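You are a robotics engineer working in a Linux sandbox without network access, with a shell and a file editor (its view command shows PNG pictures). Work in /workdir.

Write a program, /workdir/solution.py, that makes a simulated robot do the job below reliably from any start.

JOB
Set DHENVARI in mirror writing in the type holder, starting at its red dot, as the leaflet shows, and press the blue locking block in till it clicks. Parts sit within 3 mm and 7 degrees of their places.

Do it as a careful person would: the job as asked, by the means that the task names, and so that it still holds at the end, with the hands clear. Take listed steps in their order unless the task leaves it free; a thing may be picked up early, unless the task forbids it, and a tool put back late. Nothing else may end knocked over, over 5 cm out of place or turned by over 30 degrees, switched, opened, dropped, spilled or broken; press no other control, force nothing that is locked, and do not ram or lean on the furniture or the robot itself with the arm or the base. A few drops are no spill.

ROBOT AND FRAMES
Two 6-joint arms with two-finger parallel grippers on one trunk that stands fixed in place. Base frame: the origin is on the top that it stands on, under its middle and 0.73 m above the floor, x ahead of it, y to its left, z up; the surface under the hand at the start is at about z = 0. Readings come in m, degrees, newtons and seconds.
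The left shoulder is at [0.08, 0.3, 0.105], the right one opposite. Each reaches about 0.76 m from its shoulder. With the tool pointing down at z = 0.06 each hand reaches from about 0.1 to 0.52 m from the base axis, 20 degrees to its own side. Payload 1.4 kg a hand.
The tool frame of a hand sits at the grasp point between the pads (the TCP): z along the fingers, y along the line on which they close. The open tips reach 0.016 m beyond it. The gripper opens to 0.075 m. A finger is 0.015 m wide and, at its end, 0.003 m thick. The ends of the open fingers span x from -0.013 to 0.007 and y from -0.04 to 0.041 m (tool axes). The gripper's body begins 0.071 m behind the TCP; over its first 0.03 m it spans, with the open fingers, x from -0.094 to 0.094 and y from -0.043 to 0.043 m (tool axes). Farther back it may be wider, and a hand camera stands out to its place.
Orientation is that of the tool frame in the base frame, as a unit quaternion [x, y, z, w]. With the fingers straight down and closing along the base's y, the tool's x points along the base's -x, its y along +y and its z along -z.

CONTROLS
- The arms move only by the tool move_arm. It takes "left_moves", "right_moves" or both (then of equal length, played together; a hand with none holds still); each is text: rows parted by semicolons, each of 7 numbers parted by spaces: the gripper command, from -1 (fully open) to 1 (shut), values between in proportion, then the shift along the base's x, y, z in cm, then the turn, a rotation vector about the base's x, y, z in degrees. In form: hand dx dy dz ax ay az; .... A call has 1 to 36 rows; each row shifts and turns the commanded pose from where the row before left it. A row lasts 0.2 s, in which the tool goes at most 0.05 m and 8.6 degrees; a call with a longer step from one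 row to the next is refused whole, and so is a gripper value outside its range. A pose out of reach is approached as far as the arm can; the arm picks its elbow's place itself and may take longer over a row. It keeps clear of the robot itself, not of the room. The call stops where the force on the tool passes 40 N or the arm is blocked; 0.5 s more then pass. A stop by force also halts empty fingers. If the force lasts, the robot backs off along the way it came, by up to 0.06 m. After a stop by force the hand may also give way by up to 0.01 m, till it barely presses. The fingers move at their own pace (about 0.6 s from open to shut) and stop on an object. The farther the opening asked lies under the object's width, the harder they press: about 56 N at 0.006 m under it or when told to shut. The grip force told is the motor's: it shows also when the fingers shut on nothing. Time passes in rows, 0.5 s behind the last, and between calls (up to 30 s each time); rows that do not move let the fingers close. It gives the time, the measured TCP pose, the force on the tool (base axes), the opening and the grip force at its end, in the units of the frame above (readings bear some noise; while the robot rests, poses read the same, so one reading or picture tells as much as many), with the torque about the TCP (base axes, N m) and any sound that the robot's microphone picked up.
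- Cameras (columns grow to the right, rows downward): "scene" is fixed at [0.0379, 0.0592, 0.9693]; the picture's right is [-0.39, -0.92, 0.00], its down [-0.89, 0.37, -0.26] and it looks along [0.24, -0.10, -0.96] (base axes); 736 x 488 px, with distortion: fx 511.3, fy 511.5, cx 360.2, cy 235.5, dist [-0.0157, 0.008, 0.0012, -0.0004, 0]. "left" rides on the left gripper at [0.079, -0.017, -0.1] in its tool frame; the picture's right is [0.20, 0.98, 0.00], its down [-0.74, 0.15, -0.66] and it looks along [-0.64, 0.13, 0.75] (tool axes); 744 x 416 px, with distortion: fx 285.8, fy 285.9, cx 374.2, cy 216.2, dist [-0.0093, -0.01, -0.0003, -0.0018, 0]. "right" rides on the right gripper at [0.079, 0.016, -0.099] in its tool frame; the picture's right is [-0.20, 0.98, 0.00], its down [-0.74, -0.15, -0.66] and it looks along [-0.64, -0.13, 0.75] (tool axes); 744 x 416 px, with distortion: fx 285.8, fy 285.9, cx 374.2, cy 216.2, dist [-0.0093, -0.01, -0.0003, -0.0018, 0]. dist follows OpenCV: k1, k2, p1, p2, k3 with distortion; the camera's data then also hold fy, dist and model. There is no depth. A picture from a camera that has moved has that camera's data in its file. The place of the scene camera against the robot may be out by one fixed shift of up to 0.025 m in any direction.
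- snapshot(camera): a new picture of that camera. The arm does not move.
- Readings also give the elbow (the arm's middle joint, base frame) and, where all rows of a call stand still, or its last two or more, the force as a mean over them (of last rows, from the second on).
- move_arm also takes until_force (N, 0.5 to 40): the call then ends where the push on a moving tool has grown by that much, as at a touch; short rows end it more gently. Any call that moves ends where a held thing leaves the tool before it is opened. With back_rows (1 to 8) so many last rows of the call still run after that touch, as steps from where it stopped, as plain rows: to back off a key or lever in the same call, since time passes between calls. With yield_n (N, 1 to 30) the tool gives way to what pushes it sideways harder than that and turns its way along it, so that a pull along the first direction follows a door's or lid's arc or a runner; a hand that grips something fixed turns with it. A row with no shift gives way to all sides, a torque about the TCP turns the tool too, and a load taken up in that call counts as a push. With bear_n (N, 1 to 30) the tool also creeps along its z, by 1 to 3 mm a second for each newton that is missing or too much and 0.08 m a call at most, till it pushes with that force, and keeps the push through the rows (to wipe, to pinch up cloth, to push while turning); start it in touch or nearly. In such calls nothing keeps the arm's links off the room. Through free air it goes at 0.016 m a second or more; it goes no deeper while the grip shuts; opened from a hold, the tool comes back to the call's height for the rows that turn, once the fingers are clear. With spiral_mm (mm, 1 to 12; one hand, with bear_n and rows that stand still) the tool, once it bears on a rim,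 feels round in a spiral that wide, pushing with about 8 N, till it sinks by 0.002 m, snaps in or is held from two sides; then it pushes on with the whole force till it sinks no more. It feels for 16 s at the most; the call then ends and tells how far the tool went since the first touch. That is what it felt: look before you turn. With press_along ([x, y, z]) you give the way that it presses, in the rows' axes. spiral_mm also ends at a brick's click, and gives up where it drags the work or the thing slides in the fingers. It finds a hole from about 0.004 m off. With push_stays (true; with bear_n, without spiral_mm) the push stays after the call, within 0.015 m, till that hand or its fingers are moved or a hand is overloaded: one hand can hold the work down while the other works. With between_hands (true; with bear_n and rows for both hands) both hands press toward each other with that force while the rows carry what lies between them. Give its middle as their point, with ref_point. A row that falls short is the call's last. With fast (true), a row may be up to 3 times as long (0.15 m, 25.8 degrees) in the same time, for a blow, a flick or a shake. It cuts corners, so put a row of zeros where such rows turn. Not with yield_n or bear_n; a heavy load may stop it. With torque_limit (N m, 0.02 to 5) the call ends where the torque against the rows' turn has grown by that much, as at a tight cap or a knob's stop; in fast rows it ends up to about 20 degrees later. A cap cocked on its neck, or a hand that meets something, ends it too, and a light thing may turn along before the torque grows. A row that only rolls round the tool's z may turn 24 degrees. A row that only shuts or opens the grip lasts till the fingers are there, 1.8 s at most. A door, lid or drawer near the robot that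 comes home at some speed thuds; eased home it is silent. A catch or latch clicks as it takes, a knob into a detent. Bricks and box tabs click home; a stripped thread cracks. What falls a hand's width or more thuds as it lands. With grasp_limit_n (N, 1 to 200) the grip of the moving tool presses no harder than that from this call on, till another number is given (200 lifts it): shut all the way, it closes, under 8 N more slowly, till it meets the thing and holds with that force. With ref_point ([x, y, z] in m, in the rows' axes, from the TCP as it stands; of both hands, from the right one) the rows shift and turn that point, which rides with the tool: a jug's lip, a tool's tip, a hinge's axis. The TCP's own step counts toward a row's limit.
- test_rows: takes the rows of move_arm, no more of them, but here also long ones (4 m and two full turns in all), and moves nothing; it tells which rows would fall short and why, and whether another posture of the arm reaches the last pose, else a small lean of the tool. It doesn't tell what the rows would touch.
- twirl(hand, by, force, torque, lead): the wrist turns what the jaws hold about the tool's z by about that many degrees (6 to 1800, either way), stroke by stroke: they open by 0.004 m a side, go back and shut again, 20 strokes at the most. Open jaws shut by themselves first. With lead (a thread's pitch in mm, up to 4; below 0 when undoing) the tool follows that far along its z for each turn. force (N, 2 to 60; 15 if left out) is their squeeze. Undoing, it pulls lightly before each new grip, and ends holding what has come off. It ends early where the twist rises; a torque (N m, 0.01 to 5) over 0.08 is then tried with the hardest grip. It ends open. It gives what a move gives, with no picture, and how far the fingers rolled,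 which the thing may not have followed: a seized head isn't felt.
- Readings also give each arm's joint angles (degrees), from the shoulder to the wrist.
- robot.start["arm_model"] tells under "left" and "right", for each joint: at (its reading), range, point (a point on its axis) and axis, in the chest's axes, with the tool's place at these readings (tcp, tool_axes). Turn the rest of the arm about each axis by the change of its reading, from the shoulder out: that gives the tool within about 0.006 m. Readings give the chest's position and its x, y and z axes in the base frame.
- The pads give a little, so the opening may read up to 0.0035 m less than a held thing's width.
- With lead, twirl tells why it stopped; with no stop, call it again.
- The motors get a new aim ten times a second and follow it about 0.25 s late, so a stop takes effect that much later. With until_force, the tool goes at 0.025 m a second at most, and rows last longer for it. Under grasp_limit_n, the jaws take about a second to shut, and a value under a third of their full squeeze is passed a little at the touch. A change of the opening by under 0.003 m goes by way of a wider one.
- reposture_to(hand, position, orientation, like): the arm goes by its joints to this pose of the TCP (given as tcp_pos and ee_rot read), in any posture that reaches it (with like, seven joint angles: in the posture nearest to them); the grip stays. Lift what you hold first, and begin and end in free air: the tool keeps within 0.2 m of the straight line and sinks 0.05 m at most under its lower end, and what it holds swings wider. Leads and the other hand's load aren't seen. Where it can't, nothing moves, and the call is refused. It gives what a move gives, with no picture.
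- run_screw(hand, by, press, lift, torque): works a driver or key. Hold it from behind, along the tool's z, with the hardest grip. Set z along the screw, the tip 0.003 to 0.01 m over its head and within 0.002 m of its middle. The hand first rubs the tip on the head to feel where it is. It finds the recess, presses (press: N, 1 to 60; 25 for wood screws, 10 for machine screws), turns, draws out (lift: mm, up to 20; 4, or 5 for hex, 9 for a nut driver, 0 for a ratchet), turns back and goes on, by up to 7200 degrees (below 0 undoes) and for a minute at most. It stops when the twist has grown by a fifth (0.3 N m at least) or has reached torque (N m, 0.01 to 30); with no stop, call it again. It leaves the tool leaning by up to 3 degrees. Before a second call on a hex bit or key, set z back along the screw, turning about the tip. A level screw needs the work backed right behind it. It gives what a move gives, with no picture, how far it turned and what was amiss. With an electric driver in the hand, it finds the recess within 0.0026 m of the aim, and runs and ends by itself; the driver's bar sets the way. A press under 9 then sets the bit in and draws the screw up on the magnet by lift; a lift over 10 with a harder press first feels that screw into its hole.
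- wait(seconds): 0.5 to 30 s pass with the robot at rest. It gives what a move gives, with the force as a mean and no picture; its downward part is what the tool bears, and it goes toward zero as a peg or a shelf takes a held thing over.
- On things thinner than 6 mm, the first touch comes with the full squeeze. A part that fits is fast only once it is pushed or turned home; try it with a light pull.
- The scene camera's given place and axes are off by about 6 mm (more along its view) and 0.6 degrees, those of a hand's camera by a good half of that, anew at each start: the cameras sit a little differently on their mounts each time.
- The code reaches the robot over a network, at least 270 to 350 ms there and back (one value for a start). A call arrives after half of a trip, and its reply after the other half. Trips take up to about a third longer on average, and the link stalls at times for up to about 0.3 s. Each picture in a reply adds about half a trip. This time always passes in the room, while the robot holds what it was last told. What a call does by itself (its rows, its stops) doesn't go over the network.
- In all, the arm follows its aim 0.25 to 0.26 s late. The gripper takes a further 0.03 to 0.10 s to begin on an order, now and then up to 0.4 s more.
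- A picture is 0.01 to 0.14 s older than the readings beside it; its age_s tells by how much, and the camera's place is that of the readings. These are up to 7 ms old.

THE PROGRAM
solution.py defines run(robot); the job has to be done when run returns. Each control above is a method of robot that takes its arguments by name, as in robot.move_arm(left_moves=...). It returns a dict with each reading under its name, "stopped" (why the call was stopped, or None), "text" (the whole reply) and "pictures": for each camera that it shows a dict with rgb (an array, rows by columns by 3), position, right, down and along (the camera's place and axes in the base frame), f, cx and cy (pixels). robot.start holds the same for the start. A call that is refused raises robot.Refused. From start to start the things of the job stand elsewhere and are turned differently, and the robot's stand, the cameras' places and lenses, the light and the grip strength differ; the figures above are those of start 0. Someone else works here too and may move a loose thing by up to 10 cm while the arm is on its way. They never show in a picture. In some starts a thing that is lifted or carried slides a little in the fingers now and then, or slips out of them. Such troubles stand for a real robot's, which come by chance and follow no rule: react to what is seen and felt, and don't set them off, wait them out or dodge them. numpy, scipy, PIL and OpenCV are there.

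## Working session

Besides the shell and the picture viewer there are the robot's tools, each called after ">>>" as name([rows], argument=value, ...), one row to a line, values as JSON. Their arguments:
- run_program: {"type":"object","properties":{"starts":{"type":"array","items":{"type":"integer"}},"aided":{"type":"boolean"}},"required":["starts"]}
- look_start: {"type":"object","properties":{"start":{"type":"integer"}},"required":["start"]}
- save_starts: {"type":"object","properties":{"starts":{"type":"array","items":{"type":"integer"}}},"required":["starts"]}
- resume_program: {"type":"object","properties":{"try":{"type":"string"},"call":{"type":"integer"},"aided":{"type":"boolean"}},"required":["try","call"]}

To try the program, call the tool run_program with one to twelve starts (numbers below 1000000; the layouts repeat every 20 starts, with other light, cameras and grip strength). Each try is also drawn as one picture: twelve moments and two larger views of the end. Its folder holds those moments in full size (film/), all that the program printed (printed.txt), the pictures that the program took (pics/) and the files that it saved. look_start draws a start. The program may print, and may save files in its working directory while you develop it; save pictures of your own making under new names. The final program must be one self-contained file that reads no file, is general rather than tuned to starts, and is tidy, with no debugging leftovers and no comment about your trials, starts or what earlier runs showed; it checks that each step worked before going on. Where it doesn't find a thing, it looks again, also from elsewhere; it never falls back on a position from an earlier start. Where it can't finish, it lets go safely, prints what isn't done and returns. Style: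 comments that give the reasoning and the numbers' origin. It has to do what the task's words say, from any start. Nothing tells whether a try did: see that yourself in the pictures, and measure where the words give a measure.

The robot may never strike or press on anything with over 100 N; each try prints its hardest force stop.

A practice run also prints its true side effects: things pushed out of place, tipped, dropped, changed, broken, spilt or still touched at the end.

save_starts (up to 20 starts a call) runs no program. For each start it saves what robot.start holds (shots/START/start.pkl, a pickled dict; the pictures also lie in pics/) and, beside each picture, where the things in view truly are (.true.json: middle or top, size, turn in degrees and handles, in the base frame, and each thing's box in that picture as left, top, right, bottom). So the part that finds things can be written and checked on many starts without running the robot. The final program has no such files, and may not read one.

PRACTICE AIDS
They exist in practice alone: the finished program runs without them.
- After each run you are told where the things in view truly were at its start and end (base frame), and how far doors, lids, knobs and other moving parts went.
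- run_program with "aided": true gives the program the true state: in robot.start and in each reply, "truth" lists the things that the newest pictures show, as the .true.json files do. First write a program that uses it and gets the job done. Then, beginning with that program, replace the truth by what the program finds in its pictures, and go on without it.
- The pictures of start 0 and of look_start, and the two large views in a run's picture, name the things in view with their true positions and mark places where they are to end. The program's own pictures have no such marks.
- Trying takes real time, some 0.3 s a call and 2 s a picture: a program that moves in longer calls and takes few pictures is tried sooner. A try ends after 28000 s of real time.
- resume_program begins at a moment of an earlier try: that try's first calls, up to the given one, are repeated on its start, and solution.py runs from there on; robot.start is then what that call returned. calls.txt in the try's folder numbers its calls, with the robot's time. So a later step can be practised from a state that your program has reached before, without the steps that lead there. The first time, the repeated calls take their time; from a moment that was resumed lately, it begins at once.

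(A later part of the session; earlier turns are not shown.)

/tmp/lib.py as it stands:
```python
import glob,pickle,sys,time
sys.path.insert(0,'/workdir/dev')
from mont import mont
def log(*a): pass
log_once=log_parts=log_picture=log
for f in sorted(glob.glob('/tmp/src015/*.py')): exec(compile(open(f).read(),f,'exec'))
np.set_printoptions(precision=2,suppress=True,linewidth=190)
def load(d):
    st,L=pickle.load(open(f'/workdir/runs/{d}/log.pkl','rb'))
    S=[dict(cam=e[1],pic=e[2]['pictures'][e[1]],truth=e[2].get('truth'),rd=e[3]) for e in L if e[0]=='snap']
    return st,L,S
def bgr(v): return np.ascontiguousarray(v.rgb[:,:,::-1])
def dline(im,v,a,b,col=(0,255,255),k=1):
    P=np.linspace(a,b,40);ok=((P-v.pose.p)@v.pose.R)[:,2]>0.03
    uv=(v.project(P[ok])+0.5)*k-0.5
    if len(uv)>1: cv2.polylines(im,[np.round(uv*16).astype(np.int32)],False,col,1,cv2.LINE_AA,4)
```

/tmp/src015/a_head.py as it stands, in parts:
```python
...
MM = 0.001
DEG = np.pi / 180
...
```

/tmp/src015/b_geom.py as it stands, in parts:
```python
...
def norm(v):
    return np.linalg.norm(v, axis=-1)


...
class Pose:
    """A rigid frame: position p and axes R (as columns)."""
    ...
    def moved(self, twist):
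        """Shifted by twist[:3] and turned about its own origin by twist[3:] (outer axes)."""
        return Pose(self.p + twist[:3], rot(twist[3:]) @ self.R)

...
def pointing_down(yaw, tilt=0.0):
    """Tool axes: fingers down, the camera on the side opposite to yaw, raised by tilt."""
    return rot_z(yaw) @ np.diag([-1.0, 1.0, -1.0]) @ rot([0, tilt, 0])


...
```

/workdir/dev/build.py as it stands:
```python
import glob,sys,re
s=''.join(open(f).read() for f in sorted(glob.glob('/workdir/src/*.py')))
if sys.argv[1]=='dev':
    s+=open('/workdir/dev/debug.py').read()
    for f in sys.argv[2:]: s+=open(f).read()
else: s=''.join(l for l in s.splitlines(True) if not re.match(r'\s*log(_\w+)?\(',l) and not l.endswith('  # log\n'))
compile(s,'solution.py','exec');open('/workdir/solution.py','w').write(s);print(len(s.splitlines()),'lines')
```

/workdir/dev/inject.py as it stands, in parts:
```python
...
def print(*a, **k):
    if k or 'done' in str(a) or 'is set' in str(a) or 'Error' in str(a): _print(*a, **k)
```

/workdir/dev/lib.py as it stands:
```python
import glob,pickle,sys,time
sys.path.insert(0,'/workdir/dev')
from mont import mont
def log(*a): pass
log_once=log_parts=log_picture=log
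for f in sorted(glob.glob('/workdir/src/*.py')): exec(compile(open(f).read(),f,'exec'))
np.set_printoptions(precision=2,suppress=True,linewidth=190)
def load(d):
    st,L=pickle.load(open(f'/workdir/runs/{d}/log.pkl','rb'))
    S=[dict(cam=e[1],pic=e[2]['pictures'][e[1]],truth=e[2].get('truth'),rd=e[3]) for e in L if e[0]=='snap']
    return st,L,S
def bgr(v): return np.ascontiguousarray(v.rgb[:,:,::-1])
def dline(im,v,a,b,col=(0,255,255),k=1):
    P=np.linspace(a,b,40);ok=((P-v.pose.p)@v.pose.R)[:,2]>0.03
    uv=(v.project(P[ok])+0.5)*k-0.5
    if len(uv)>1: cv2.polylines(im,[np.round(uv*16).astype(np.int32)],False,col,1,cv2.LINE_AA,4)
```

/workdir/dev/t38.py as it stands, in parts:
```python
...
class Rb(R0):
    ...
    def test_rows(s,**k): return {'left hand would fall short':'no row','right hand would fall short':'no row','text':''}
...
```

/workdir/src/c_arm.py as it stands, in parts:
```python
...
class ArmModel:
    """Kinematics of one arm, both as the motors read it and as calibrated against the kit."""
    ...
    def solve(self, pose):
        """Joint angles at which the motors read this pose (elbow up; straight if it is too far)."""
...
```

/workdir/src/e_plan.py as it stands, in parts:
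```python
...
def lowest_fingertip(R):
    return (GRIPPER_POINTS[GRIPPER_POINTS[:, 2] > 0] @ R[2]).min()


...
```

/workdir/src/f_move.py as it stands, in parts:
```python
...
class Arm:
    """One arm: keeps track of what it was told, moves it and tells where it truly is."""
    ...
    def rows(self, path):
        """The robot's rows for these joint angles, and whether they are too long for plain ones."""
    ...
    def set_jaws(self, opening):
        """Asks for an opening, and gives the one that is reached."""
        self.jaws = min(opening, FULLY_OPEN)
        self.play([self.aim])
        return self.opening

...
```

```bash
cd /workdir; cp /tmp/final_a.py solution.py; for s in 1064 1065 1078 1073; do echo == $s; grep -n -E "INJECT|SETBACK" runs/017_start$s/log.txt | head -30 | cut -c1-140 | awk '!/no way to get/ || c++<2'; done; grep -E "\| test " runs/017_start1064/log.txt | head -170 | cut -c1-210 | awk 'NR<8 || NR%6==0'
```

```text
== 1064
144:85| INJECT D [-151.7  211.3    0. ] 78.5701 14.3073
149:89| SETBACK D injected 
452:240| SETBACK D there is no way to get hold of it 
753:390| SETBACK D there is no way to get hold of it 
== 1065
318:163| INJECT V [-157.1  198.     0. ] 89.8716 38.8795
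323:167| SETBACK V injected 
635:321| SETBACK V there is no way to get hold of it 
949:476| SETBACK V there is no way to get hold of it 
== 1078
247:133| SETBACK E the left arm was stopped: stopped in row 8 (left hand): the held thing left the tool; the commanded pose is now the measu
422:214| INJECT N [-143.6  240.5    0. ] 86.0129 -2.3159
424:215| SETBACK N the left arm was stopped: stopped in row 13 (left hand): the held thing left the tool; the commanded pose is now the meas
564:282| SETBACK V the left arm was stopped: stopped in row 10 (left hand): the held thing left the tool; the commanded pose is now the meas
743:367| INJECT A [-145.7  251.7    0. ] 84.4386 5.1801
748:371| SETBACK A injected 
1027:506| SETBACK A the left arm was stopped: stopped in row 8 (left hand): the held thing left the tool; the commanded pose is now the meas
1077:529| SETBACK A the left arm was stopped: stopped in row 8 (left hand): the held thing left the tool; the commanded pose is now the meas
1133:555| SETBACK A the right arm was stopped: stopped in row 8 (right hand): the held thing left the tool; the commanded pose is now the me
1293:632| SETBACK R the right arm was stopped: stopped in row 15 (right hand): the held thing left the tool; the commanded pose is now the m
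1368:667| INJECT R [-156.5 -390.1    0. ] 81.2856 -23.3576
1373:671| SETBACK R injected 
1571:768| SETBACK R it has been moved 
1660:812| SETBACK R it lies otherwise than it looked 
1994:978| SETBACK R there is no way to get hold of it 
2323:1141| SETBACK R there is no way to get hold of it 
== 1073
366:188| INJECT A [-98.1 353.3   0. ] 101.4245 5.1167
371:192| SETBACK A injected 
677:339| INJECT R [-100.9 -288.7    0. ] 109.5883 -20.1812
682:343| SETBACK R injected 
763:382| SETBACK R it does not show where it was 
870:432| INJECT I [-97.  372.3   0. ] 105.8792 15.3547
875:436| SETBACK I injected 
1114:547| INJECT block [-115.5 -236.3    0. ] 90.0004 9.2801
1117:549| SETBACK block the right arm was stopped: stopped in row 8 (right hand): the held thing left the tool; the commanded pose is now th
1372:676| SETBACK block there is no way to get hold of it 
1618:798| SETBACK block there is no way to get hold of it 
85| test [-150.3  213.3   34.4] every row is in reach
92| test [-156.9  211.7   30. ] left hand would fall short: row 9, 10, 11, 12, 13, 14, 15, 16 (row 9: the arm would meet the robot's body; short by 0.083 m and 20.0 degrees; no clear
93| test [-159.4  213.4   30. ] left hand would fall short: row 6, 7, 8, 9, 10, 11, 12, 13, 14, 15, 16 (row 6: the arm would meet the robot's body; short by 0.006 m and 7.0 degrees; 
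94| test [-159.   211.3   30. ] left hand would fall short: row 9, 10, 11, 12, 13, 14, 15, 16 (row 9: the arm would meet the robot's body; short by 0.011 m and 3.0 degrees; no clear 
95| test [-157.3  213.8   30. ] left hand would fall short: row 4, 5, 6, 7, 8, 9, 10, 11, 12, 13, 14, 15, 16 (row 4: the arm would meet the robot's body; short by 0.01 m and 17.0 deg
96| test [-158.7  213.    30.7] left hand would fall short: row 8, 9, 10, 11, 12, 13, 14, 15, 16 (row 8: the arm would meet the robot's body; short by 0.007 m and 3.0 degrees; no cle
97| test [-161.1  214.6   30.3] left hand would fall short: row 5, 6, 7, 8, 9, 10, 11, 12, 13, 14, 15, 16 (row 5: the arm would meet the robot's body; short by 0.007 m and 7.0 degree
102| test [-162.6  215.7   29.6] left hand would fall short: row 4, 5, 6, 7, 8, 9, 10, 11, 12, 13, 14, 15, 16 (row 4: the arm would meet the robot's body; short by 0.004 m and 3.0 deg
108| test [-158.8  211.2   30. ] left hand would fall short: row 9, 10, 11, 12, 13, 14, 15, 16 (row 9: the arm would meet the robot's body; short by 0.025 m and 6.0 degrees; no clear 
114| test [-161.4  214.1   30.3] left hand would fall short: row 6, 7, 8, 9, 10, 11, 12, 13, 14, 15, 16 (row 6: the arm would meet the robot's body; short by 0.016 m and 14.0 degrees;
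120| test [-158.6  213.1   30.7] left hand would fall short: row 9, 10, 11, 12, 13, 14, 15, 16 (row 9: the arm would meet the robot's body; short by 0.078 m and 20.0 degrees; no clear
126| test [-155.6  211.4   30.5] left hand would fall short: row 9, 10, 11, 12, 13, 14, 15, 16 (row 9: the arm would meet the robot's body; short by 0.021 m and 6.0 degrees; no clear 
132| test [-162.   208.7   29.6] left hand would fall short: row 9, 10, 11, 12, 13, 14, 15, 16 (row 9: the arm would meet the robot's body; short by 0.077 m and 19.0 degrees; no clear
138| test [-157.3  211.3   30. ] left hand would fall short: row 9, 10, 11, 12, 13, 14, 15, 16 (row 9: the arm would meet the robot's body; short by 0.065 m and 16.0 degrees; no clear
144| test [-157.9  213.3   30.7] left hand would fall short: row 9, 10, 11, 12, 13, 14, 15, 16 (row 9: the arm would meet the robot's body; short by 0.017 m and 4.0 degrees; no clear 
150| test [-161.1  210.5   30.3] left hand would fall short: row 9, 10, 11, 12, 13, 14, 15, 16 (row 9: the arm would meet the robot's body; short by 0.068 m and 16.0 degrees; no clear
156| test [-163.4  214.    29.6] left hand would fall short: row 5, 6, 7, 8, 9, 10, 11, 12, 13, 14, 15, 16 (row 5: the arm would meet the robot's body; short by 0.014 m and 9.0 degree
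162| test [-159.1  208.8   30. ] left hand would fall short: row 6, 7, 8, 9, 10, 11, 12, 13, 14, 15, 16 (row 6: the arm would meet the robot's body; short by 0.006 m and 20.0 degrees;
168| test [-159.5  211.9   30. ] left hand would fall short: row 9, 10, 11, 12, 13, 14, 15, 16 (row 9: the arm would meet the robot's body; short by 0.071 m and 17.0 degrees; no clear
174| test [-158.4  213.2   30.7] left hand would fall short: row 9, 10, 11, 12, 13, 14, 15, 16 (row 9: the arm would meet the robot's body; short by 0.06 m and 15.0 degrees; no clear 
180| test [-157.8  211.9   30.7] left hand would fall short: row 9, 10, 11, 12, 13, 14, 15, 16 (row 9: the arm would meet the robot's body; short by 0.045 m and 11.0 degrees; no clear
186| test [-158.4  209.8   30.5] left hand would fall short: row 6, 7, 8, 9, 10, 11, 12, 13, 14, 15, 16 (row 6: the arm would meet the robot's body; short by 0.004 m and 18.0 degrees;
192| test [-157.8  216.5   30. ] left hand would fall short: row 9, 10, 11, 12, 13, 14, 15, 16 (row 9: the arm would meet the robot's body; short by 0.011 m and 3.0 degrees; no clear 
198| test [-158.3  214.    30. ] left hand would fall short: row 5, 6, 7, 8, 9, 10, 11, 12, 13, 14, 15, 16 (row 5: the arm would meet the robot's body; short by 0.009 m and 17.0 degre
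204| test [-155.3  209.8   30. ] left hand would fall short: row 9, 10, 11, 12, 13, 14, 15, 16 (row 9: the arm would meet the robot's body; short by 0.014 m and 4.0 degrees; no clear 
210| test [-158.4  216.2   30.3] left hand would fall short: row 9, 10, 11, 12, 13, 14, 15, 16 (row 9: the arm would meet the robot's body; short by 0.058 m and 14.0 degrees; no clear
216| test [-161.6  211.6   30.3] left hand would fall short: row 7, 8, 9, 10, 11, 12, 13, 14, 15, 16 (row 7: the arm would meet the robot's body; short by 0.004 m and 2.0 degrees; no 
222| test [-157.9  209.8   30.5] left hand would fall short: row 9, 10, 11, 12, 13, 14, 15, 16 (row 9: the arm would meet the robot's body; short by 0.06 m and 15.0 degrees; no clear 
228| test [-157.8  208.6   30. ] left hand would fall short: row 9, 10, 11, 12, 13, 14, 15, 16 (row 9: the arm would meet the robot's body; short by 0.055 m and 15.0 degrees; no clear
234| test [-158.7  213.8   29.6] left hand would fall short: row 9, 10, 11, 12, 13, 14, 15, 16 (row 9: the arm would meet the robot's body; short by 0.057 m and 14.0 degrees; no clear
240| test [-154.3  213.6   30. ] left hand would fall short: row 10, 11, 12, 13, 14, 15, 16 (row 10: the arm would meet the robot's body; short by 0.004 m and 2.0 degrees; no clear po
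248| test [-161.3  213.8   30.3] left hand would fall short: row 5, 6, 7, 8, 9, 10, 11, 12, 13, 14, 15, 16 (row 5: the arm would meet the robot's body; short by 0.006 m and 11.0 degre
254| test [-156.   210.2   30.5] left hand would fall short: row 9, 10, 11, 12, 13, 14, 15, 16 (row 9: the arm would meet the robot's body; short by 0.026 m and 7.0 degrees; no clear 
260| test [-159.3  212.8   30. ] left hand would fall short: row 6, 7, 8, 9, 10, 11, 12, 13, 14, 15, 16 (row 6: the arm would meet the robot's body; short by 0.005 m and 18.0 degrees;
```

```bash
cd /workdir
cat > dev/probe1.py <<'E'

def run(robot):
    out=open('probe.txt','w')
    for hand,sg in (('left',1),('right',-1)):
        arm=Arm(robot,hand);m=arm.model
        arm.set_jaws(.036)
        for tilt in (20,27,35,41):
            for h in (3,9,15,25,35,50):
                s='%s tilt %d tips %2d:'%(hand,tilt,h)
                for yaw in range(-90,91,15):
                    R=pointing_down(sg*yaw*DEG,tilt*DEG);z=h*MM-lowest_fingertip(R)
                    rs=list(range(126,44,-3))
                    qs=[m.solve(Pose((.06+r*MM,sg*.3,z),R)) for r in rs]
                    way=list(np.linspace(arm.aim,qs[0]-25*DEG*np.eye(6)[3],6)[1:])
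                    t=robot.test_rows(**arm.rows(way+qs)[0])['text']
                    short=[int(x)-6 for x in re.findall(r"\d+", t.split("(")[0])]
                    short=[x for x in short if x>=0]
                    s+=' %4s'%((str(rs[min(short)]+3)+('' if 'body' in t else 'j')) if short else '<45')
                print(s,file=out,flush=True)
            if hand=='right' and tilt==20: continue
E
python dev/build.py dev dev/probe1.py
```

```text
2145 lines
```

>>> run_program(starts=[1002], aided=true)

```text
start 1002: the program ran to its end; ended at 240 s after 626 calls; force stops 0; side effects: none; picture: runs/018_start1002/film.png
truly, at the start (base frame, m): letter d slug middle [0.187, 0.341, 0.007], turned -15.0 degrees; letter h slug middle [0.379, 0.422, 0.024], turned -56.0 degrees; letter e slug middle [0.226, 0.201, 0.024], turned 92.0 degrees; letter n slug middle [0.258, -0.082, 0.024], turned 97.0 degrees; letter v slug middle [0.411, -0.169, 0.024], turned -7.0 degrees; letter a slug middle [0.244, 0.289, 0.024], turned 177.0 degrees; letter r slug middle [0.19, -0.173, 0.012], turned -12.0 degrees; letter i slug middle [0.224, -0.004, 0.024], turned -59.0 degrees; locking block middle [0.439, -0.033, 0.023], turned -86.0 degrees; type kit board middle [0.343, 0.105, 0.018], turned -90.0 degrees; blue t-shirt middle [0.605, -0.292, 0.044]; type holder middle [0.348, 0.105, 0.023], turned -90.0 degrees; letter o slug middle [0.368, -0.09, 0.024], turned -90.0 degrees; leaflet middle [0.622, 0.18, 0.133], turned -89.0 degrees; letter s slug middle [0.288, -0.045, 0.024], turned -96.0 degrees; orange polishing cloth middle [0.566, 0.551, 0.021]
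truly, at the end (base frame, m): letter d slug middle [0.187, 0.341, 0.007], turned -15.0 degrees; letter h slug middle [0.379, 0.422, 0.024], turned -56.0 degrees; letter e slug middle [0.226, 0.201, 0.024], turned 92.0 degrees; letter n slug middle [0.258, -0.082, 0.024], turned 97.0 degrees; letter v slug middle [0.411, -0.169, 0.024], turned -7.0 degrees; letter a slug middle [0.244, 0.289, 0.024], turned 177.0 degrees; letter r slug middle [0.19, -0.173, 0.012], turned -12.0 degrees; letter i slug middle [0.224, -0.004, 0.024], turned -59.0 degrees; locking block middle [0.439, -0.033, 0.023], turned -86.0 degrees; type kit board middle [0.343, 0.105, 0.018], turned -90.0 degrees; blue t-shirt middle [0.605, -0.292, 0.044]; type holder middle [0.348, 0.105, 0.023], turned -90.0 degrees; letter o slug middle [0.368, -0.09, 0.024], turned -90.0 degrees; leaflet middle [0.622, 0.18, 0.133], turned -89.0 degrees; letter s slug middle [0.288, -0.045, 0.024], turned -96.0 degrees; orange polishing cloth middle [0.566, 0.551, 0.021]
```

```bash
cd /workdir; cp /tmp/final_a.py solution.py; echo "                       $(for y in $(seq -90 15 90); do printf ' %4d' $y; done)"; cat runs/018_start1002/probe.txt
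```

```text
                         -90  -75  -60  -45  -30  -15    0   15   30   45   60   75   90
left tilt 20 tips  3:   99   93   99  120  129  129  123  102   78   66   81   93  102
left tilt 20 tips  9:  102   96   99  117  126  126  120   99   75   69   84   96  105
left tilt 20 tips 15:  102   99   99  114  120  123  117   99   72   72   87   96  105
left tilt 20 tips 25:  102   99   96  111  114  117  111   93   66   75   87   99  105
left tilt 20 tips 35:  102   99   90  105  108  108  105   87   69   81   90   99  105
left tilt 20 tips 50:   99   96   87   87   99  102   99   75   75   84   90   99  102
left tilt 27 tips  3:   96   87  102  114  114  114  108   90   72   60   72   87   99
left tilt 27 tips  9:   99   90  102  111  111  111  105   90   69   60   75   87  102
left tilt 27 tips 15:   99   90   99  108  108  108  105   87   69   63   78   90  102
left tilt 27 tips 25:  102   93   96  102  105  105   99   84   63   69   84   93  105
left tilt 27 tips 35:  102   96   87   96   99   99   96   75   63   75   84   96  105
left tilt 27 tips 50:   99   93   84   90   93   96   90   69   72   78   87   93   99
left tilt 35 tips  3:   90   96  102  102   99   99   93   81   66   57   63   75   93
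left tilt 35 tips  9:   93   93   99  102   96   96   90   81   66   60   63   78   96
left tilt 35 tips 15:   96   93   99   99   96   93   87   78   63   63   66   84   96
left tilt 35 tips 25:   99   87   93   96   93   93   87   72   66   66   75   87   99
left tilt 35 tips 35:   99   87   87   93   90   93   84   69   66   69   78   90  102
left tilt 35 tips 50:   99   87   84   87   87   90   84   66   69   75   81   90   99
left tilt 41 tips  3:   90   96   99   96   87   87   81   72   63   54   60   72   87
left tilt 41 tips  9:   90   96   96   93   87   84   81   72   60   60   63   69   87
left tilt 41 tips 15:   90   93   96   93   87   84   81   69   60   63   66   75   90
left tilt 41 tips 25:   93   90   90   90   87   87   81   66   66   69   69   81   96
left tilt 41 tips 35:   96   84   87   90   84   87   81   66   66   69   75   87   99
left tilt 41 tips 50:   96   87   84   87   84   84   78   63   69   75   81   87   99
right tilt 20 tips  3:   99   93   99  120  129  129  123  102   78   66   81   93  102
right tilt 20 tips  9:  102   96   99  117  126  129  120   99   75   69   84   96  105
right tilt 20 tips 15:  102   96   99  114  120  123  117   96   72   72   87   96  105
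right tilt 20 tips 25:  102   99   96  111  114  117  111   93   66   75   87   99  105
right tilt 20 tips 35:  102   99   90  105  108  111  105   87   69   78   90   99  105
right tilt 20 tips 50:   99   96   90   90  102  105   99   75   75   84   90   99  102
right tilt 27 tips  3:   96   87  102  114  114  114  108   93   72   60   69   87   99
right tilt 27 tips  9:   99   90  102  111  111  111  105   90   72   60   75   87  102
right tilt 27 tips 15:   99   90   99  108  108  108  102   90   69   63   78   90  102
right tilt 27 tips 25:  102   93   96  102  105  105   99   84   63   69   81   93  102
right tilt 27 tips 35:  102   93   90   99   99  102   96   75   63   75   84   96  105
right tilt 27 tips 50:   99   93   84   90   96   96   90   72   72   78   87   93   99
right tilt 35 tips  3:   90   96  102  102   99   99   93   81   66   57   63   75   90
right tilt 35 tips  9:   93   93   99  102   96   96   90   81   66   60   63   78   93
right tilt 35 tips 15:   96   93   99   99   96   93   87   78   66   63   66   81   96
right tilt 35 tips 25:   99   87   96   96   93   93   87   72   63   66   75   87   99
right tilt 35 tips 35:   99   87   87   93   90   93   87   72   66   69   78   90  102
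right tilt 35 tips 50:   99   87   84   87   87   90   84   66   69   75   81   90   99
right tilt 41 tips  3:   90   96   99   96   90   87   81   72   63   54   60   72   87
right tilt 41 tips  9:   90   96   99   93   87   84   81   72   63   57   63   69   87
right tilt 41 tips 15:   90   93   96   93   87   84   81   69   60   63   66   75   90
right tilt 41 tips 25:   93   90   90   90   87   87   81   66   66   69   69   81   96
right tilt 41 tips 35:   96   84   87   90   87   87   81   66   66   69   75   84   99
right tilt 41 tips 50:   96   87   87   87   84   84   78   63   69   75   78   87   96
```

```bash
cd /workdir; export OMP_NUM_THREADS=1 OPENBLAS_NUM_THREADS=1; for s in 1064 1065 1078 1073; do grep -c "every row" runs/017_start$s/log.txt; done; sed -n 140,156p runs/017_start1064/log.txt | cut -c1-200; grep errors runs/017_start10{64,65,78,73}/log.txt -A1 | cut -c1-260
cat > dev/t40.py <<'E'
from t10 import *
st,rec=pickle.load(open('runs/017_start%s/rec.pkl'%sys.argv[1],'rb'));hand=sys.argv[2]
m=ArmModel(st,hand);sg=1 if hand=='left' else -1
last=None
for n,(name,kw,c) in enumerate(rec):
    if name=='move_arm' and hand+'_moves' in kw: last=c
    if name=='test_rows' and int(sys.argv[3])<=n<=int(sys.argv[4]):
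        p=Pose(last[hand+'_tcp_pos'],Rotation.from_quat(last[hand+'_ee_rot']).as_matrix());ps=[]
        for r in kw[hand+'_moves'].split(';'):
            r=np.array(r.split(),float);p=p.moved(np.r_[r[1:4]/100,r[4:]*DEG]);ps.append(p)
        p=ps[10];d=p.p-(.06,sg*.3,0);az=np.arctan2(d[1],d[0]);cl=p.R[:,1];yaw=np.arctan2(-cl[0],cl[1])
        tilt=np.arcsin(p.R[2,0])
        rel=sg*((yaw-az+np.pi)%(2*np.pi)-np.pi)/DEG
        if 10<rel<70 and tilt>.3: print(n,'r %.0f z %.0f yaw %.0f tilt %.0f'%(norm(d[:2])*1e3,p.p[2]*1e3,rel,tilt/DEG),c['text'][:170])
E
python dev/t40.py 1064 left 80 240
```

```text
2
2
12
14
84| play left 1 t 178.1 tcp [-86.7 117.   40.5] off [ 0.  -0.5  0.2  0.  -0.1 -0. ] F [0.4, 0.7, -0.3] op 0.0189 
84| gripped D 0.02 0.0199 [19.9]
85| EXTRA {'every row is in reach': ''}
85| test [-150.3  213.3   34.4] every row is in reach
85| INJECT D [-151.7  211.3    0. ] 78.5701 14.3073
86| play left 12 t 182. tcp [-88.3 260.7  97.8] off [ 3.4  2.4  0.8  0.7  0.1 -0.3] F [5.2, 1.4, 1.5] op 0.0189 
87| play left 8 t 184.5 tcp [-149.1  215.7   35. ] off [ 1.2  2.5  0.6  0.9 -0.5 -0.4] F [1.3, -0.1, 1.0] op 0.0189 
88| play left 1 t 185.7 tcp [-149.5  215.3   34.7] off [ 0.8  2.   0.2  0.8 -0.2 -0.6] F [0.3, 2.1, 0.0] op 0.0452 
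89| play left 7 t 188.1 tcp [-92.5 254.7  82.1] off [-0.7 -3.5 -0.5 -1.   0.7 -0.3] F [0.1, -0.7, -2.7] op 0.0452 
89| SETBACK D injected 
90| play left 9 t 192.4 tcp [-60.  139.9 107.8] off [-0.6 -0.7 -2.2 -0.4  0.7 -0.4] F [-0.3, 2.2, -2.1] op 0.0752 
91| locate left 0.83 [-0.   0.7  0.  -0.   0.   0.1]
91| seen H(-17.0 118.3 24.0|-90 up|0.99 0.67) D(-158.1 212.6 12.0|55 up|0.98 0.73)
91| true D(-158 211 12|57 t0) H(-17 118 24|-90 t0) N(29 175 24|-20 t0) I(-76 -53 24|-70 t0)
92| EXTRA {'left hand would fall short': "row 9, 10, 11, 12, 13, 14, 15, 16 (row 9: the arm would meet the robot's body; short by 0.083 m and 20.0 degrees; no clear posture reaches the last pose from 
92| test [-156.9  211.7   30. ] left hand would fall short: row 9, 10, 11, 12, 13, 14, 15, 16 (row 9: the arm would meet the robot's body; short by 0.083 m and 20.0 degrees; no clear
93| EXTRA {'left hand would fall short': "row 6, 7, 8, 9, 10, 11, 12, 13, 14, 15, 16 (row 6: the arm would meet the robot's body; short by 0.006 m and 7.0 degrees; no clear posture reaches the last po
runs/017_start1064/log.txt:13| errors right [-0.  -0.3  0.3  0.  -0.9  3.8  0.   0.1  0.1  0.3  0.3  0.  -4.   3.  -1.2 -0.1 -0.6 -0.1 -4.3 -2.8 -2.4 -0.  -0.2 -0.1]
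runs/017_start1064/log.txt-14| play right 19 t 27.5 tcp [ -29.2 -578.5  109.8] off [ 0.5  0.4 -1.8 -0.1  0.7 -0.2] F [4.4, -2.4, 1.5] op 0.0751 
--
runs/017_start1064/log.txt:24| errors left [ 0.3 -0.1  0.4  2.6 -2.4  0.5  0.  -0.   0.1  0.5 -0.  -0.   1.9 -3.6 -1.3  0.1 -0.2  0.7 -0.5 -5.8 -2.6  0.6  0.3 -0. ]
runs/017_start1064/log.txt-25| play left 2 t 46.5 tcp [-11.8 -10.4 104.5] off [ 1.4  1.1 -5.5  0.2  0.6 -0.1] F [3.5, -2.2, -0.9] op 0.0752 
--
runs/017_start1065/log.txt:13| errors right [ 0.2 -0.4  0.5  1.6  1.7 -0.2  0.   0.1  0.1  0.4  0.3  0.  18.2 18.1 -0.9 -0.1 -0.5  0.5  0.2  1.  -2.   0.1  0.3 -0. ]
runs/017_start1065/log.txt-14| play right 20 t 27.1 tcp [ -19.6 -622.3  110. ] off [ 0.3  0.1 -1.2  0.3  0.7 -0.2] F [5.7, -3.4, 2.2] op 0.075 
--
runs/017_start1065/log.txt:24| errors left [ 0.  -0.   0.5  2.6 -1.6 -1.   0.  -0.   0.1  0.6  0.  -0.  10.1 -4.4 -0.6  0.2 -0.3  0.1 -1.5  3.6 -1.8 -0.  -0.2 -0.1]
runs/017_start1065/log.txt-25| play left 2 t 45.2 tcp [-12.5 -12.2 106.9] off [ 0.7 -0.7 -3.1 -0.1  0.2 -0.2] F [1.5, -0.3, 0.3] op 0.0748 
--
runs/017_start1078/log.txt:13| errors right [-0.  -0.2  0.2  2.2 -0.8  1.8  0.   0.1  0.1  0.3  0.2  0.  13.7 10.3 -3.3 -0.1 -0.4 -0.  -0.9 -1.9 -0.6  0.2 -0.2 -0.1]
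runs/017_start1078/log.txt-14| play right 17 t 26.1 tcp [ -19.9 -527.9  107.3] off [ 0.9  0.3 -1.1  0.   0.5 -0.2] F [3.1, -2.1, 1.1] op 0.075 
--
runs/017_start1078/log.txt:24| errors left [ 0.2  0.1  0.2  2.6  0.3  0.8  0.   0.   0.   0.5 -0.1  0.   0.6  3.1 -2.   0.2 -0.5  0.6 -2.9  0.8  2.4  0.1  0.2 -0.1]
runs/017_start1078/log.txt-25| play left 2 t 44. tcp [ -9.7 -13.7 107.9] off [ 3.4 -2.3 -2.1 -0.3  0.3 -0.4] F [3.1, -1.6, 0.6] op 0.0748 
--
runs/017_start1073/log.txt:13| errors right [  0.1   0.1  -0.1  -2.1   1.8  -2.2   0.   -0.   -0.    0.6   0.1  -0.  -16.5  -3.5   0.2  -0.1  -0.4   0.2  -1.6  -2.7   1.5  -0.3   0.2   0.2]
runs/017_start1073/log.txt-14| play right 14 t 24.7 tcp [   9.6 -419.9  110.7] off [ 2.6 -0.6 -1.2 -0.2  0.1  0.6] F [0.3, -1.0, 0.3] op 0.075 
--
runs/017_start1073/log.txt:24| errors left [-0.1 -0.3  0.1 -2.  -2.3 -1.5  0.  -0.   0.1  0.2 -0.1 -0.  -2.7 -6.5  2.9 -0.  -0.1 -0.2  1.5  1.4 -0.5  0.3 -0.3 -0.2]
runs/017_start1073/log.txt-25| play left 3 t 46.7 tcp [-11.6  46.2 107.4] off [ 1.6 -2.4 -2.6  0.1  0.   0.4] F [-0.9, 1.3, -1.2] op 0.075 
84 r 99 z 35 yaw 39 tilt 26 every row is in reach
104 r 93 z 27 yaw 39 tilt 27 left hand would fall short: row 13, 14, 15, 16 (row 13: the arm would meet the robot's body; short by 0.006 m and 1.0 degrees; no clear posture reaches the last pose from
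127 r 93 z 28 yaw 47 tilt 27 left hand would fall short: row 12, 13, 14, 15, 16 (row 12: the arm would meet the robot's body; short by 0.009 m and 3.0 degrees; no clear posture reaches the last pose 
132 r 93 z 27 yaw 30 tilt 27 left hand would fall short: row 14, 15, 16 (row 14: the arm would meet the robot's body; short by 0.009 m and 3.0 degrees; no clear posture reaches the last pose from her
154 r 93 z 29 yaw 55 tilt 27 left hand would fall short: row 10, 11, 12, 13, 14, 15, 16 (row 10: the arm would meet the robot's body; short by 0.008 m and 3.0 degrees; no clear posture reaches the la
160 r 93 z 26 yaw 22 tilt 27 left hand would fall short: row 12, 14, 15, 16 (row 12: the arm would meet the robot's body; short by 0.003 m and 1.0 degrees; no clear posture reaches the last pose from
169 r 94 z 25 yaw 38 tilt 35 left hand would fall short: row 13, 14, 15, 16 (row 13: the arm would meet the robot's body; short by 0.005 m and 1.0 degrees; no clear posture reaches the last pose from
183 r 92 z 30 yaw 64 tilt 27 left hand would fall short: row 9, 10, 11, 12, 13, 14, 15, 16 (row 9: the arm would meet the robot's body; short by 0.013 m and 4.0 degrees; no clear posture reaches the 
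190 r 92 z 26 yaw 13 tilt 26 left hand would fall short: row 10, 11, 12, 13, 14, 15, 16 (row 10: the arm would meet the robot's body; short by 0.007 m and 3.0 degrees; no clear posture reaches the la
191 r 92 z 27 yaw 63 tilt 35 left hand would fall short: row 9, 10, 11, 12, 13, 14, 15, 16 (row 9: the arm would meet the robot's body; short by 0.011 m and 3.0 degrees; no clear posture reaches the 
202 r 93 z 25 yaw 47 tilt 35 left hand would fall short: row 11, 12, 13, 14, 15, 16 (row 11: the arm would meet the robot's body; short by 0.01 m and 2.0 degrees; no clear posture reaches the last po
204 r 94 z 24 yaw 30 tilt 35 left hand would fall short: row 14, 16 (row 14: the arm would meet the robot's body; short by 0.009 m and 3.0 degrees; no clear posture reaches the last pose from here)
230 r 93 z 26 yaw 55 tilt 35 left hand would fall short: row 10, 11, 12, 13, 14, 15, 16 (row 10: the arm would meet the robot's body; short by 0.011 m and 4.0 degrees; no clear posture reaches the la
232 r 93 z 24 yaw 22 tilt 35 left hand would fall short: row 14, 16 (row 14: the arm would meet the robot's body; short by 0.008 m and 3.0 degrees; no clear posture reaches the last pose from here; i
236 r 93 z 23 yaw 14 tilt 35 left hand would fall short: row 12, 14, 15, 16 (row 12: the arm would meet the robot's body; short by 0.004 m and 2.0 degrees; no clear posture reaches the last pose from
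```

```bash
cd /workdir; cat > dev/probe1.py <<'E'

def run(robot):
    hand,sg='left',1
    arm=Arm(robot,hand);m=arm.model
    for real,told in ((.075,.075),(.075,.036),(.075,.024),(.036,.075),(.036,.036),(.024,.024)):
        arm.set_jaws(real);arm.jaws=told
        tilt,h=35,25
        s='%s %s:'%(real,told)
        for yaw in range(0,76,15):
            R=pointing_down(sg*yaw*DEG,tilt*DEG);z=h*MM-lowest_fingertip(R)
            rs=list(range(126,44,-3))
            qs=[m.solve(Pose((.06+r*MM,sg*.3,z),R)) for r in rs]
            way=list(np.linspace(arm.aim,qs[0]-25*DEG*np.eye(6)[3],6)[1:])
            t=robot.test_rows(**arm.rows(way+qs)[0])['text']
            short=[int(x)-6 for x in re.findall(r"\d+", t.split("(")[0])]
            short=[x for x in short if x>=0]
            s+=' %4s'%((str(rs[min(short)]+3)+('' if 'body' in t else 'j')) if short else '<45')
        print(s)
E
python dev/build.py dev dev/probe1.py
```

```text
2143 lines
```

>>> run_program(starts=[1002], aided=true)

```text
start 1002: the program ran to its end; ended at 21 s after 42 calls; force stops 0; side effects: none; picture: runs/019_start1002/film.png
truly, at the start (base frame, m): letter d slug middle [0.187, 0.341, 0.007], turned -15.0 degrees; letter h slug middle [0.379, 0.422, 0.024], turned -56.0 degrees; letter e slug middle [0.226, 0.201, 0.024], turned 92.0 degrees; letter n slug middle [0.258, -0.082, 0.024], turned 97.0 degrees; letter v slug middle [0.411, -0.169, 0.024], turned -7.0 degrees; letter a slug middle [0.244, 0.289, 0.024], turned 177.0 degrees; letter r slug middle [0.19, -0.173, 0.012], turned -12.0 degrees; letter i slug middle [0.224, -0.004, 0.024], turned -59.0 degrees; locking block middle [0.439, -0.033, 0.023], turned -86.0 degrees; type kit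 board middle [0.343, 0.105, 0.018], turned -90.0 degrees; blue t-shirt middle [0.605, -0.292, 0.044]; type holder middle [0.348, 0.105, 0.023], turned -90.0 degrees; letter o slug middle [0.368, -0.09, 0.024], turned -90.0 degrees; leaflet middle [0.622, 0.18, 0.133], turned -89.0 degrees; letter s slug middle [0.288, -0.045, 0.024], turned -96.0 degrees; orange polishing cloth middle [0.566, 0.551, 0.021]
truly, at the end (base frame, m): letter d slug middle [0.187, 0.341, 0.007], turned -15.0 degrees; letter h slug middle [0.379, 0.422, 0.024], turned -56.0 degrees; letter e slug middle [0.226, 0.201, 0.024], turned 92.0 degrees; letter n slug middle [0.258, -0.082, 0.024], turned 97.0 degrees; letter v slug middle [0.411, -0.169, 0.024], turned -7.0 degrees; letter a slug middle [0.244, 0.289, 0.024], turned 177.0 degrees; letter r slug middle [0.19, -0.173, 0.012], turned -12.0 degrees; letter i slug middle [0.224, -0.004, 0.024], turned -59.0 degrees; locking block middle [0.439, -0.033, 0.023], turned -86.0 degrees; type kit board middle [0.343, 0.105, 0.018], turned -90.0 degrees; blue t-shirt middle [0.605, -0.292, 0.044]; type holder middle [0.348, 0.105, 0.023], turned -90.0 degrees; letter o slug middle [0.368, -0.09, 0.024], turned -90.0 degrees; leaflet middle [0.622, 0.18, 0.133], turned -89.0 degrees; letter s slug middle [0.288, -0.045, 0.024], turned -96.0 degrees; orange polishing cloth middle [0.566, 0.551, 0.021]
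0.075 0.075:   87   72   69   78   84  102
0.075 0.036:   87   72   69   78   84  102
0.075 0.024:   87   72   69   78   84  102
0.036 0.075:   87   72   66   66   75   87
0.036 0.036:   87   72   66   66   75   87
0.024 0.024:   87   72   63   63   72   84
```

```bash
cd /workdir; cp /tmp/final_a.py solution.py; grep -n -B22 -A1 "SETBACK . it does not show" runs/017_start1074/log.txt | grep -v -E "EXTRA|test" | cut -c1-250 | sed -n 45,150p
```

```text
201-112| locate left 0.75 [-0.8  0.2 -0.1 -0.1 -0.1 -0.3]
202-112| seen I(-47.9 280.5 24.0|149 up|0.93 0.59)
203-112| true H(-13 123 24|-101 t0) A(-111 104 12|180 t0) I(-48 281 24|-30 t0)
204:112| SETBACK H it does not show where it was 
205-113| play left 4 t 231.5 tcp [-59.4 140.5 107.1] off [-0.1 -0.2 -2.9 -0.1  0.7 -0.3] F [1.0, 0.9, -2.9] op 0.0751 
--
244-133| play left 16 t 272. tcp [-132.6  101.    83. ] off [ 4.2 -3.3  0.7  0.3 -0.6  0.6] F [2.7, -1.5, 0.9] op 0.075 
245-134| locate left 0.82 [ 0.2 -0.  -0.6  0.2 -0.3  0.1]
246-134| seen A(-110.8 104.7 12.0|179 up|0.98 0.41) ?(-177.4 207.9 7.0|156 [-0.9  0.4  0. ]|0.00 0.64)
247-134| true D(-0 -57 36|-90 t0) H(-176 206 8|156 t90) A(-111 104 12|180 t0) I(-48 281 24|-30 t0)
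248-135| play left 10 t 275.9 tcp [-73.2 243.2  83.2] off [ 0.2 -2.9  1.  -0.1  0.1 -1. ] F [1.6, -1.6, 1.8] op 0.075 
249-136| locate left 0.74 [ 0.3 -0.6  0.1 -0.1 -0.1 -0.2]
250-136| seen I(-47.9 280.5 24.0|149 up|0.96 0.57) ?(-177.0 205.1 7.0|156 [-0.9  0.4  0. ]|0.00 0.76)
251-136| true H(-176 206 8|156 t90) I(-48 281 24|-30 t0)
252-136| examined ? [-177.   205.1    7. ] (array([14., 20., 24.]), array([-175.6,  207.1,    9.2]), array([-1.,  0., -0.]), [0.6, 0.75, 0.64, 0.73])
253-136| letter H 0.87 [-175.6  207.1    9.7] [ 0.9 -0.4  0. ] ['-0.45 0.00 0.51', '0.02 0.00 0.46', '0.70 0.83 0.35', '0.01 0.00 0.51']
254-136| read H [ 0.9 -0.4  0. ] [-1. -0.  0.]
257-137| PLAN H left 1 0. 0.027 0.02 1 (array([-125.,  200.,    0.]), 30, 0)
258-138| play left 11 t 293.1 tcp [-115.9  146.5   85.1] off [ 2.4 -2.5  2.9 -0.6 -0.1 -0.4] F [2.4, 0.6, -0.2] op 0.0372 
259-139| locate left 0.64 [ 1.5 -0.2 -0.6 -0.1 -0.3 -0. ]
260-139| seen I(-47.9 280.5 24.0|149 up|0.86 0.51) A(-110.8 104.7 12.0|179 up|0.85 0.41)
261-139| true H(-176 206 8|156 t90) A(-111 104 12|180 t0) I(-48 281 24|-30 t0)
262-140| play left 7 t 296.5 tcp [-184.7  129.2   81. ] off [ 0.1 -1.1 -1.  -0.4 -0.3 -0.2] F [-0.3, 4.4, -1.4] op 0.0749 
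263-141| locate left 0.74 [ 0.8  0.1 -0.2  0.  -0.1 -0. ]
264-141| seen A(-110.8 104.7 12.0|179 up|0.82 0.52) H(-174.2 206.5 9.7|17 [ 0.9 -0.4  0. ]|0.00 0.76)
265-141| true H(-176 206 8|156 t90) A(-111 104 12|180 t0)
266:141| SETBACK H it does not show where it was 
275-145| PLAN H left 1 14. 0.027 0.02 1 (array([-125.,  200.,    0.]), 30, 14)
276-146| play left 6 t 306.9 tcp [-108.8  151.    84.3] off [ 3.3 -3.2  2.   0.1 -0.2  0.2] F [1.8, -3.4, 2.2] op 0.037 
277-147| locate left 0.69 [ 0.3 -0.6 -0.1  0.1  0.  -0.2]
278-147| seen I(-47.9 280.5 24.0|149 up|0.95 0.58) A(-110.8 104.7 12.0|179 up|0.91 0.47)
279-147| true H(-176 206 8|156 t90) A(-111 104 12|180 t0) I(-48 281 24|-30 t0)
280-148| play left 6 t 310.1 tcp [-181.9  126.    82.7] off [ 1.5 -3.6  0.7 -1.2 -0.2 -0. ] F [3.4, -1.4, 0.9] op 0.075 
281-149| locate left 0.75 [ 0.7  0.1 -0.2  0.  -0.1 -0. ]
282-149| seen A(-110.8 104.7 12.0|179 up|0.79 0.50) H(-174.2 206.5 9.7|-180 [ 0.9 -0.4  0. ]|0.00 0.76)
283-149| true H(-176 206 8|156 t90) A(-111 104 12|180 t0)
284:149| SETBACK H it does not show where it was 
--
581-296| locate right 0.83 [ 0.   0.7 -0.1 -0.   0.   0.3]
582-296| seen N(-83.8 -179.6 24.0|173 up|0.98 0.56) block(93.1 -311.2 22.0|10 [ 0.2 -1.   0. ]|0.00 0.45) V(95.5 -242.1 24.0|-168 up|0.98 0.66) ?(-124.5 -247.8 7.0|22 [-0.5  0.8  0. ]|0.00 0.62)
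583-296| true D(-0 -57 36|-90 t0) H(-0 -42 36|-90 t0) E(-124 -249 6|-58 t90) N(-84 -179 24|-7 t0) V(96 -242 24|-168 t0) R(134 -187 24|-123 t0) b(92 -312 23|8 t0) S(-15 -150 24|-96 t0) O(65 -195 24|-90 t0)
584-296| examined ? [-124.5 -247.8    7. ] (array([14., 20., 24.]), array([-124.1, -248.3,    7. ]), array([-1.,  0.,  0.]), [0.55, 0.7, 0.63, 0.68])
585-296| letter E 0.93 [-124.1 -248.3    6.5] [-0.5  0.9  0. ] ['0.69 0.79 0.54', '-0.32 0.00 0.67', '-0.69 0.00 0.70', '0.07 0.00 0.67']
586-296| read E [-0.5  0.9  0. ] [1. 0. 0.]
587-296| PLAN E left 1 -41. 0.034 0.02 1 (array([ 25., 300.,  12.]), 90, 42)
588-297| play right 15 t 595.9 tcp [ -21.9 -471.3  111.9] off [-1.2  0.1  0.5 -0.3 -0.4 -0.1] F [0.1, -0.1, 0.1] op 0.0751 
589-298| play left 21 t 601.2 tcp [-126.  -238.7   84.2] off [ 1.7  3.5  4.3  0.   0.3 -0.1] F [-0.3, 9.0, -1.2] op 0.0444 
590-299| locate left 0.64 [ 0.4  0.3  0.3  0.2 -0.   0. ]
591-299| seen S(-14.8 -150.1 24.0|84 up|0.09 0.14) N(-81.8 -178.2 24.0|171 up|0.94 0.52) E(-122.4 -249.3 6.5|65 [-0.5  0.9  0. ]|0.96 0.51)
592-299| true D(-0 -57 36|-90 t0) H(-0 -42 36|-90 t0) E(-124 -249 6|-58 t90) N(-84 -179 24|-7 t0) S(-15 -150 24|-96 t0)
593-300| play left 11 t 605.8 tcp [-126.3 -243.5   36.9] off [-0.3 -0.3  0.4 -0.1  0.1  0.1] F [-0.9, 2.6, -1.0] op 0.0345 
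594-301| play left 12 t 609.1 tcp [-125.8 -243.8   18.4] off [ 0.2 -0.7  1.9 -0.2  0.1 -0.2] F [-0.6, -1.5, -0.6] op 0.0345 
595-302| locate left 0.66 [-0.2  0.1 -0.3  0.3 -0.1 -0. ]
596-302| seen S(-4.7 -147.9 24.0|84 up|0.00 0.55) N(-79.8 -177.9 24.0|171 up|0.00 0.55)
597-302| true D(-0 -57 36|-90 t0) H(-0 -42 36|-90 t0) E(-124 -249 6|-58 t90) N(-84 -179 24|-7 t0) A(-111 104 12|180 t0) S(-15 -150 24|-96 t0)
598-303| play left 5 t 611.8 tcp [-126.2 -242.5   67.9] off [  0.3   0.7 -12.1   1.    0.3  -0.2] F [0.0, 2.0, -2.3] op 0.0345 
599-304| play left 12 t 615.2 tcp [-142.1 -142.6   85.5] off [-0.5 -2.7  3.5 -1.2 -1.2 -0.8] F [0.0, 0.3, 1.4] op 0.0746 
600-305| locate left 0.82 [-1.8  0.2 -1.3 -0.  -0.1 -0.4]
601-305| seen E(-122.7 -248.8 6.5|65 [-0.5  0.9  0. ]|0.89 0.68) S(-14.7 -149.9 24.0|-94 up|0.89 0.67)
602-305| true E(-124 -249 6|-58 t90) N(-84 -179 24|-7 t0) S(-15 -150 24|-96 t0)
603:305| SETBACK E it does not show where it was 
604-305| PLAN E left 1 -41. 0.034 0.02 1 (array([ 25., 300.,  12.]), 90, 42)
--
1056-522| PLAN ? right 1 14. 0.0363 0.0293 1 (array([-125., -250.,    0.]), 120, 14)
1057-523| play right 10 t 926.5 tcp [ -92.7 -431.8   85.1] off [ 0.4 -4.1  2.8 -0.3 -0.  -0.3] F [2.1, -1.7, 1.4] op 0.0463 
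1058-524| locate right 0.87 [-0.1  0.2 -0.3  0.1  0.2  0. ]
1059-524| seen 
1060-524| true R(-149 -369 7|170 t90)
1061-525| play right 7 t 929.9 tcp [-193.4 -476.7   83.9] off [ 2.3 -7.3  1.9 -0.4 -0.9 -0. ] F [3.0, -2.9, 1.5] op 0.075 
1062-526| locate right 0.87 [ 0.   0.   0.  -0.  -0.   0.1]
1063-526| seen ?(-148.4 -368.7 7.0|85 [ 0. -1. -0.]|0.00 0.77)
1064-526| true R(-149 -369 7|170 t90)
1065:526| SETBACK R it does not show where it was 
--
1314-650| true R(-125 -251 7|-3 t90) S(-15 -150 24|-96 t0)
1315-651| play right 8 t 1017.3 tcp [ -23.6 -289.1   82.1] off [-4.  -1.3 -0.1 -0.4  0.6 -0. ] F [-0.9, 1.0, -0.9] op 0.0746 
1316-652| locate right 0.8 [ 0.1  0.2 -0.  -0.  -0.   0.1]
1317-652| seen block(92.7 -312.4 22.0|9 [ 0.2 -1.   0. ]|0.00 0.61) O(65.1 -195.0 24.0|91 up|0.91 0.67) ?(-125.0 -249.2 7.0|-76 [-0.5  0.9  0. ]|0.00 0.70)
1318-652| true R(-125 -251 7|-3 t90) b(92 -312 23|8 t0) O(65 -195 24|-90 t0)
1319-653| play right 15 t 1022.1 tcp [ -45.2 -257.2   83.9] off [ 2.4  1.8  1.9  0.4 -0.5  0.8] F [1.3, 1.3, 0.1] op 0.0746 
1320-654| locate right 0.83 [-0.   0.8 -0.   0.  -0.   0.2]
1321-654| seen block(92.7 -312.4 22.0|9 [ 0.2 -1.   0. ]|0.00 0.74) ?(-125.0 -249.2 7.0|-76 [-0.5  0.9  0. ]|0.00 0.51)
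1322-654| true D(-0 -57 36|-90 t0) H(-0 -43 36|-90 t0) E(-0 -29 36|-90 t0) N(-0 -15 36|90 t0) V(-0 0 36|-90 t0) A(-0 15 36|-90 t0) R(-125 -251 7|-3 t90) b(92 -312 23|8 t0) S(-15 -150 24|-96 t0) O(65 -195 24|-90 t0)
1323-654| examined ? [-125.  -249.2    7. ] (array([14., 20., 24.]), array([-124.4, -250.3,    7. ]), array([-1.,  0.,  0.]), [0.56, 0.62, 0.69, 0.66])
1324-654| letter R 0.85 [-124.4 -250.3    7. ] [-0.5  0.9  0. ] ['0.69 0.41 0.56', '-0.31 0.00 0.62', '-0.69 0.00 0.69', '0.10 0.00 0.66']
1325-654| read R [-0.5  0.9  0. ] [1. 0. 0.]
1326-654| PLAN R left 1 -41. 0.034 0.02 1 (array([ -65., -150.,   12.]), 180, 42)
1327-655| play right 14 t 1036.2 tcp [ -21.2 -469.2  112.8] off [-0.7  2.1  1.7 -0.2 -0.4 -0.3] F [-3.0, 2.8, -1.5] op 0.0746 
1328-656| play left 21 t 1041.3 tcp [-126.5 -239.5   83.3] off [1.3 4.6 3.3 0.1 0.2 0. ] F [-1.0, 6.9, -2.0] op 0.044 
1329-657| locate left 0.62 [ 0.1 -0.1  0.3 -0.1 -0.3  0. ]
1330-657| seen S(-10.4 -149.4 24.0|-96 up|0.84 0.72)
1331-657| true D(-0 -57 36|-90 t0) H(-0 -43 36|-90 t0) E(-0 -29 36|-90 t0) N(-0 -15 36|90 t0) V(-0 0 36|-90 t0) A(-0 15 36|-90 t0) R(-125 -251 7|-3 t90) S(-15 -150 24|-96 t0)
1332-658| play left 12 t 1045.7 tcp [-145.6 -140.5   85.9] off [-2.3  0.7  3.9 -0.7 -1.1 -0.8] F [-3.2, 10.9, -3.7] op 0.0747 
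1333-659| locate left 0.81 [-1.3  0.2 -0.8 -0.   0.  -0.4]
1334-659| seen S(-14.5 -149.9 24.0|-95 up|0.89 0.67) R(-123.2 -250.7 7.0|-69 [-0.5  0.9 -0. ]|0.84 0.68)
1335-659| true R(-125 -251 7|-3 t90) S(-15 -150 24|-96 t0)
1336:659| SETBACK R it does not show where it was 
1337-659| PLAN R left 1 -41. 0.034 0.02 1 (array([ -65., -150.,   12.]), 180, 42)
1338-660| play left 12 t 1054.9 tcp [-125.2 -244.8   73.9] off [ 1.6 -0.3 -6.1  0.6  0.7  0.4] F [0.8, -5.1, -0.1] op 0.0443 
1339-661| locate left 0.63 [-0.1  0.  -0.5 -0.1  0.3  0. ]
1340-661| seen S(-15.8 -149.0 24.0|-95 up|0.83 0.64)
1341-661| true D(-0 -57 36|-90 t0) H(-0 -43 36|-90 t0) E(-0 -29 36|-90 t0) N(-0 -15 36|90 t0) V(-0 0 36|-90 t0) A(-0 15 36|-90 t0) R(-125 -251 7|-3 t90) S(-15 -150 24|-96 t0)
1342-662| play left 12 t 1059.2 tcp [-143.5 -141.9   86.1] off [-1.3 -0.4  4.1 -0.9 -1.2 -1. ] F [-0.2, 1.5, -1.3] op 0.0752 
1343-663| locate left 0.82 [-1.2  0.1 -0.6 -0.1 -0.  -0.4]
1344-663| seen S(-15.8 -149.0 24.0|-95 up|0.66 0.56) R(-123.1 -250.7 7.0|-40 [-0.5  0.9  0. ]|0.82 0.68)
1345-663| true R(-125 -251 7|-3 t90) S(-15 -150 24|-96 t0)
```

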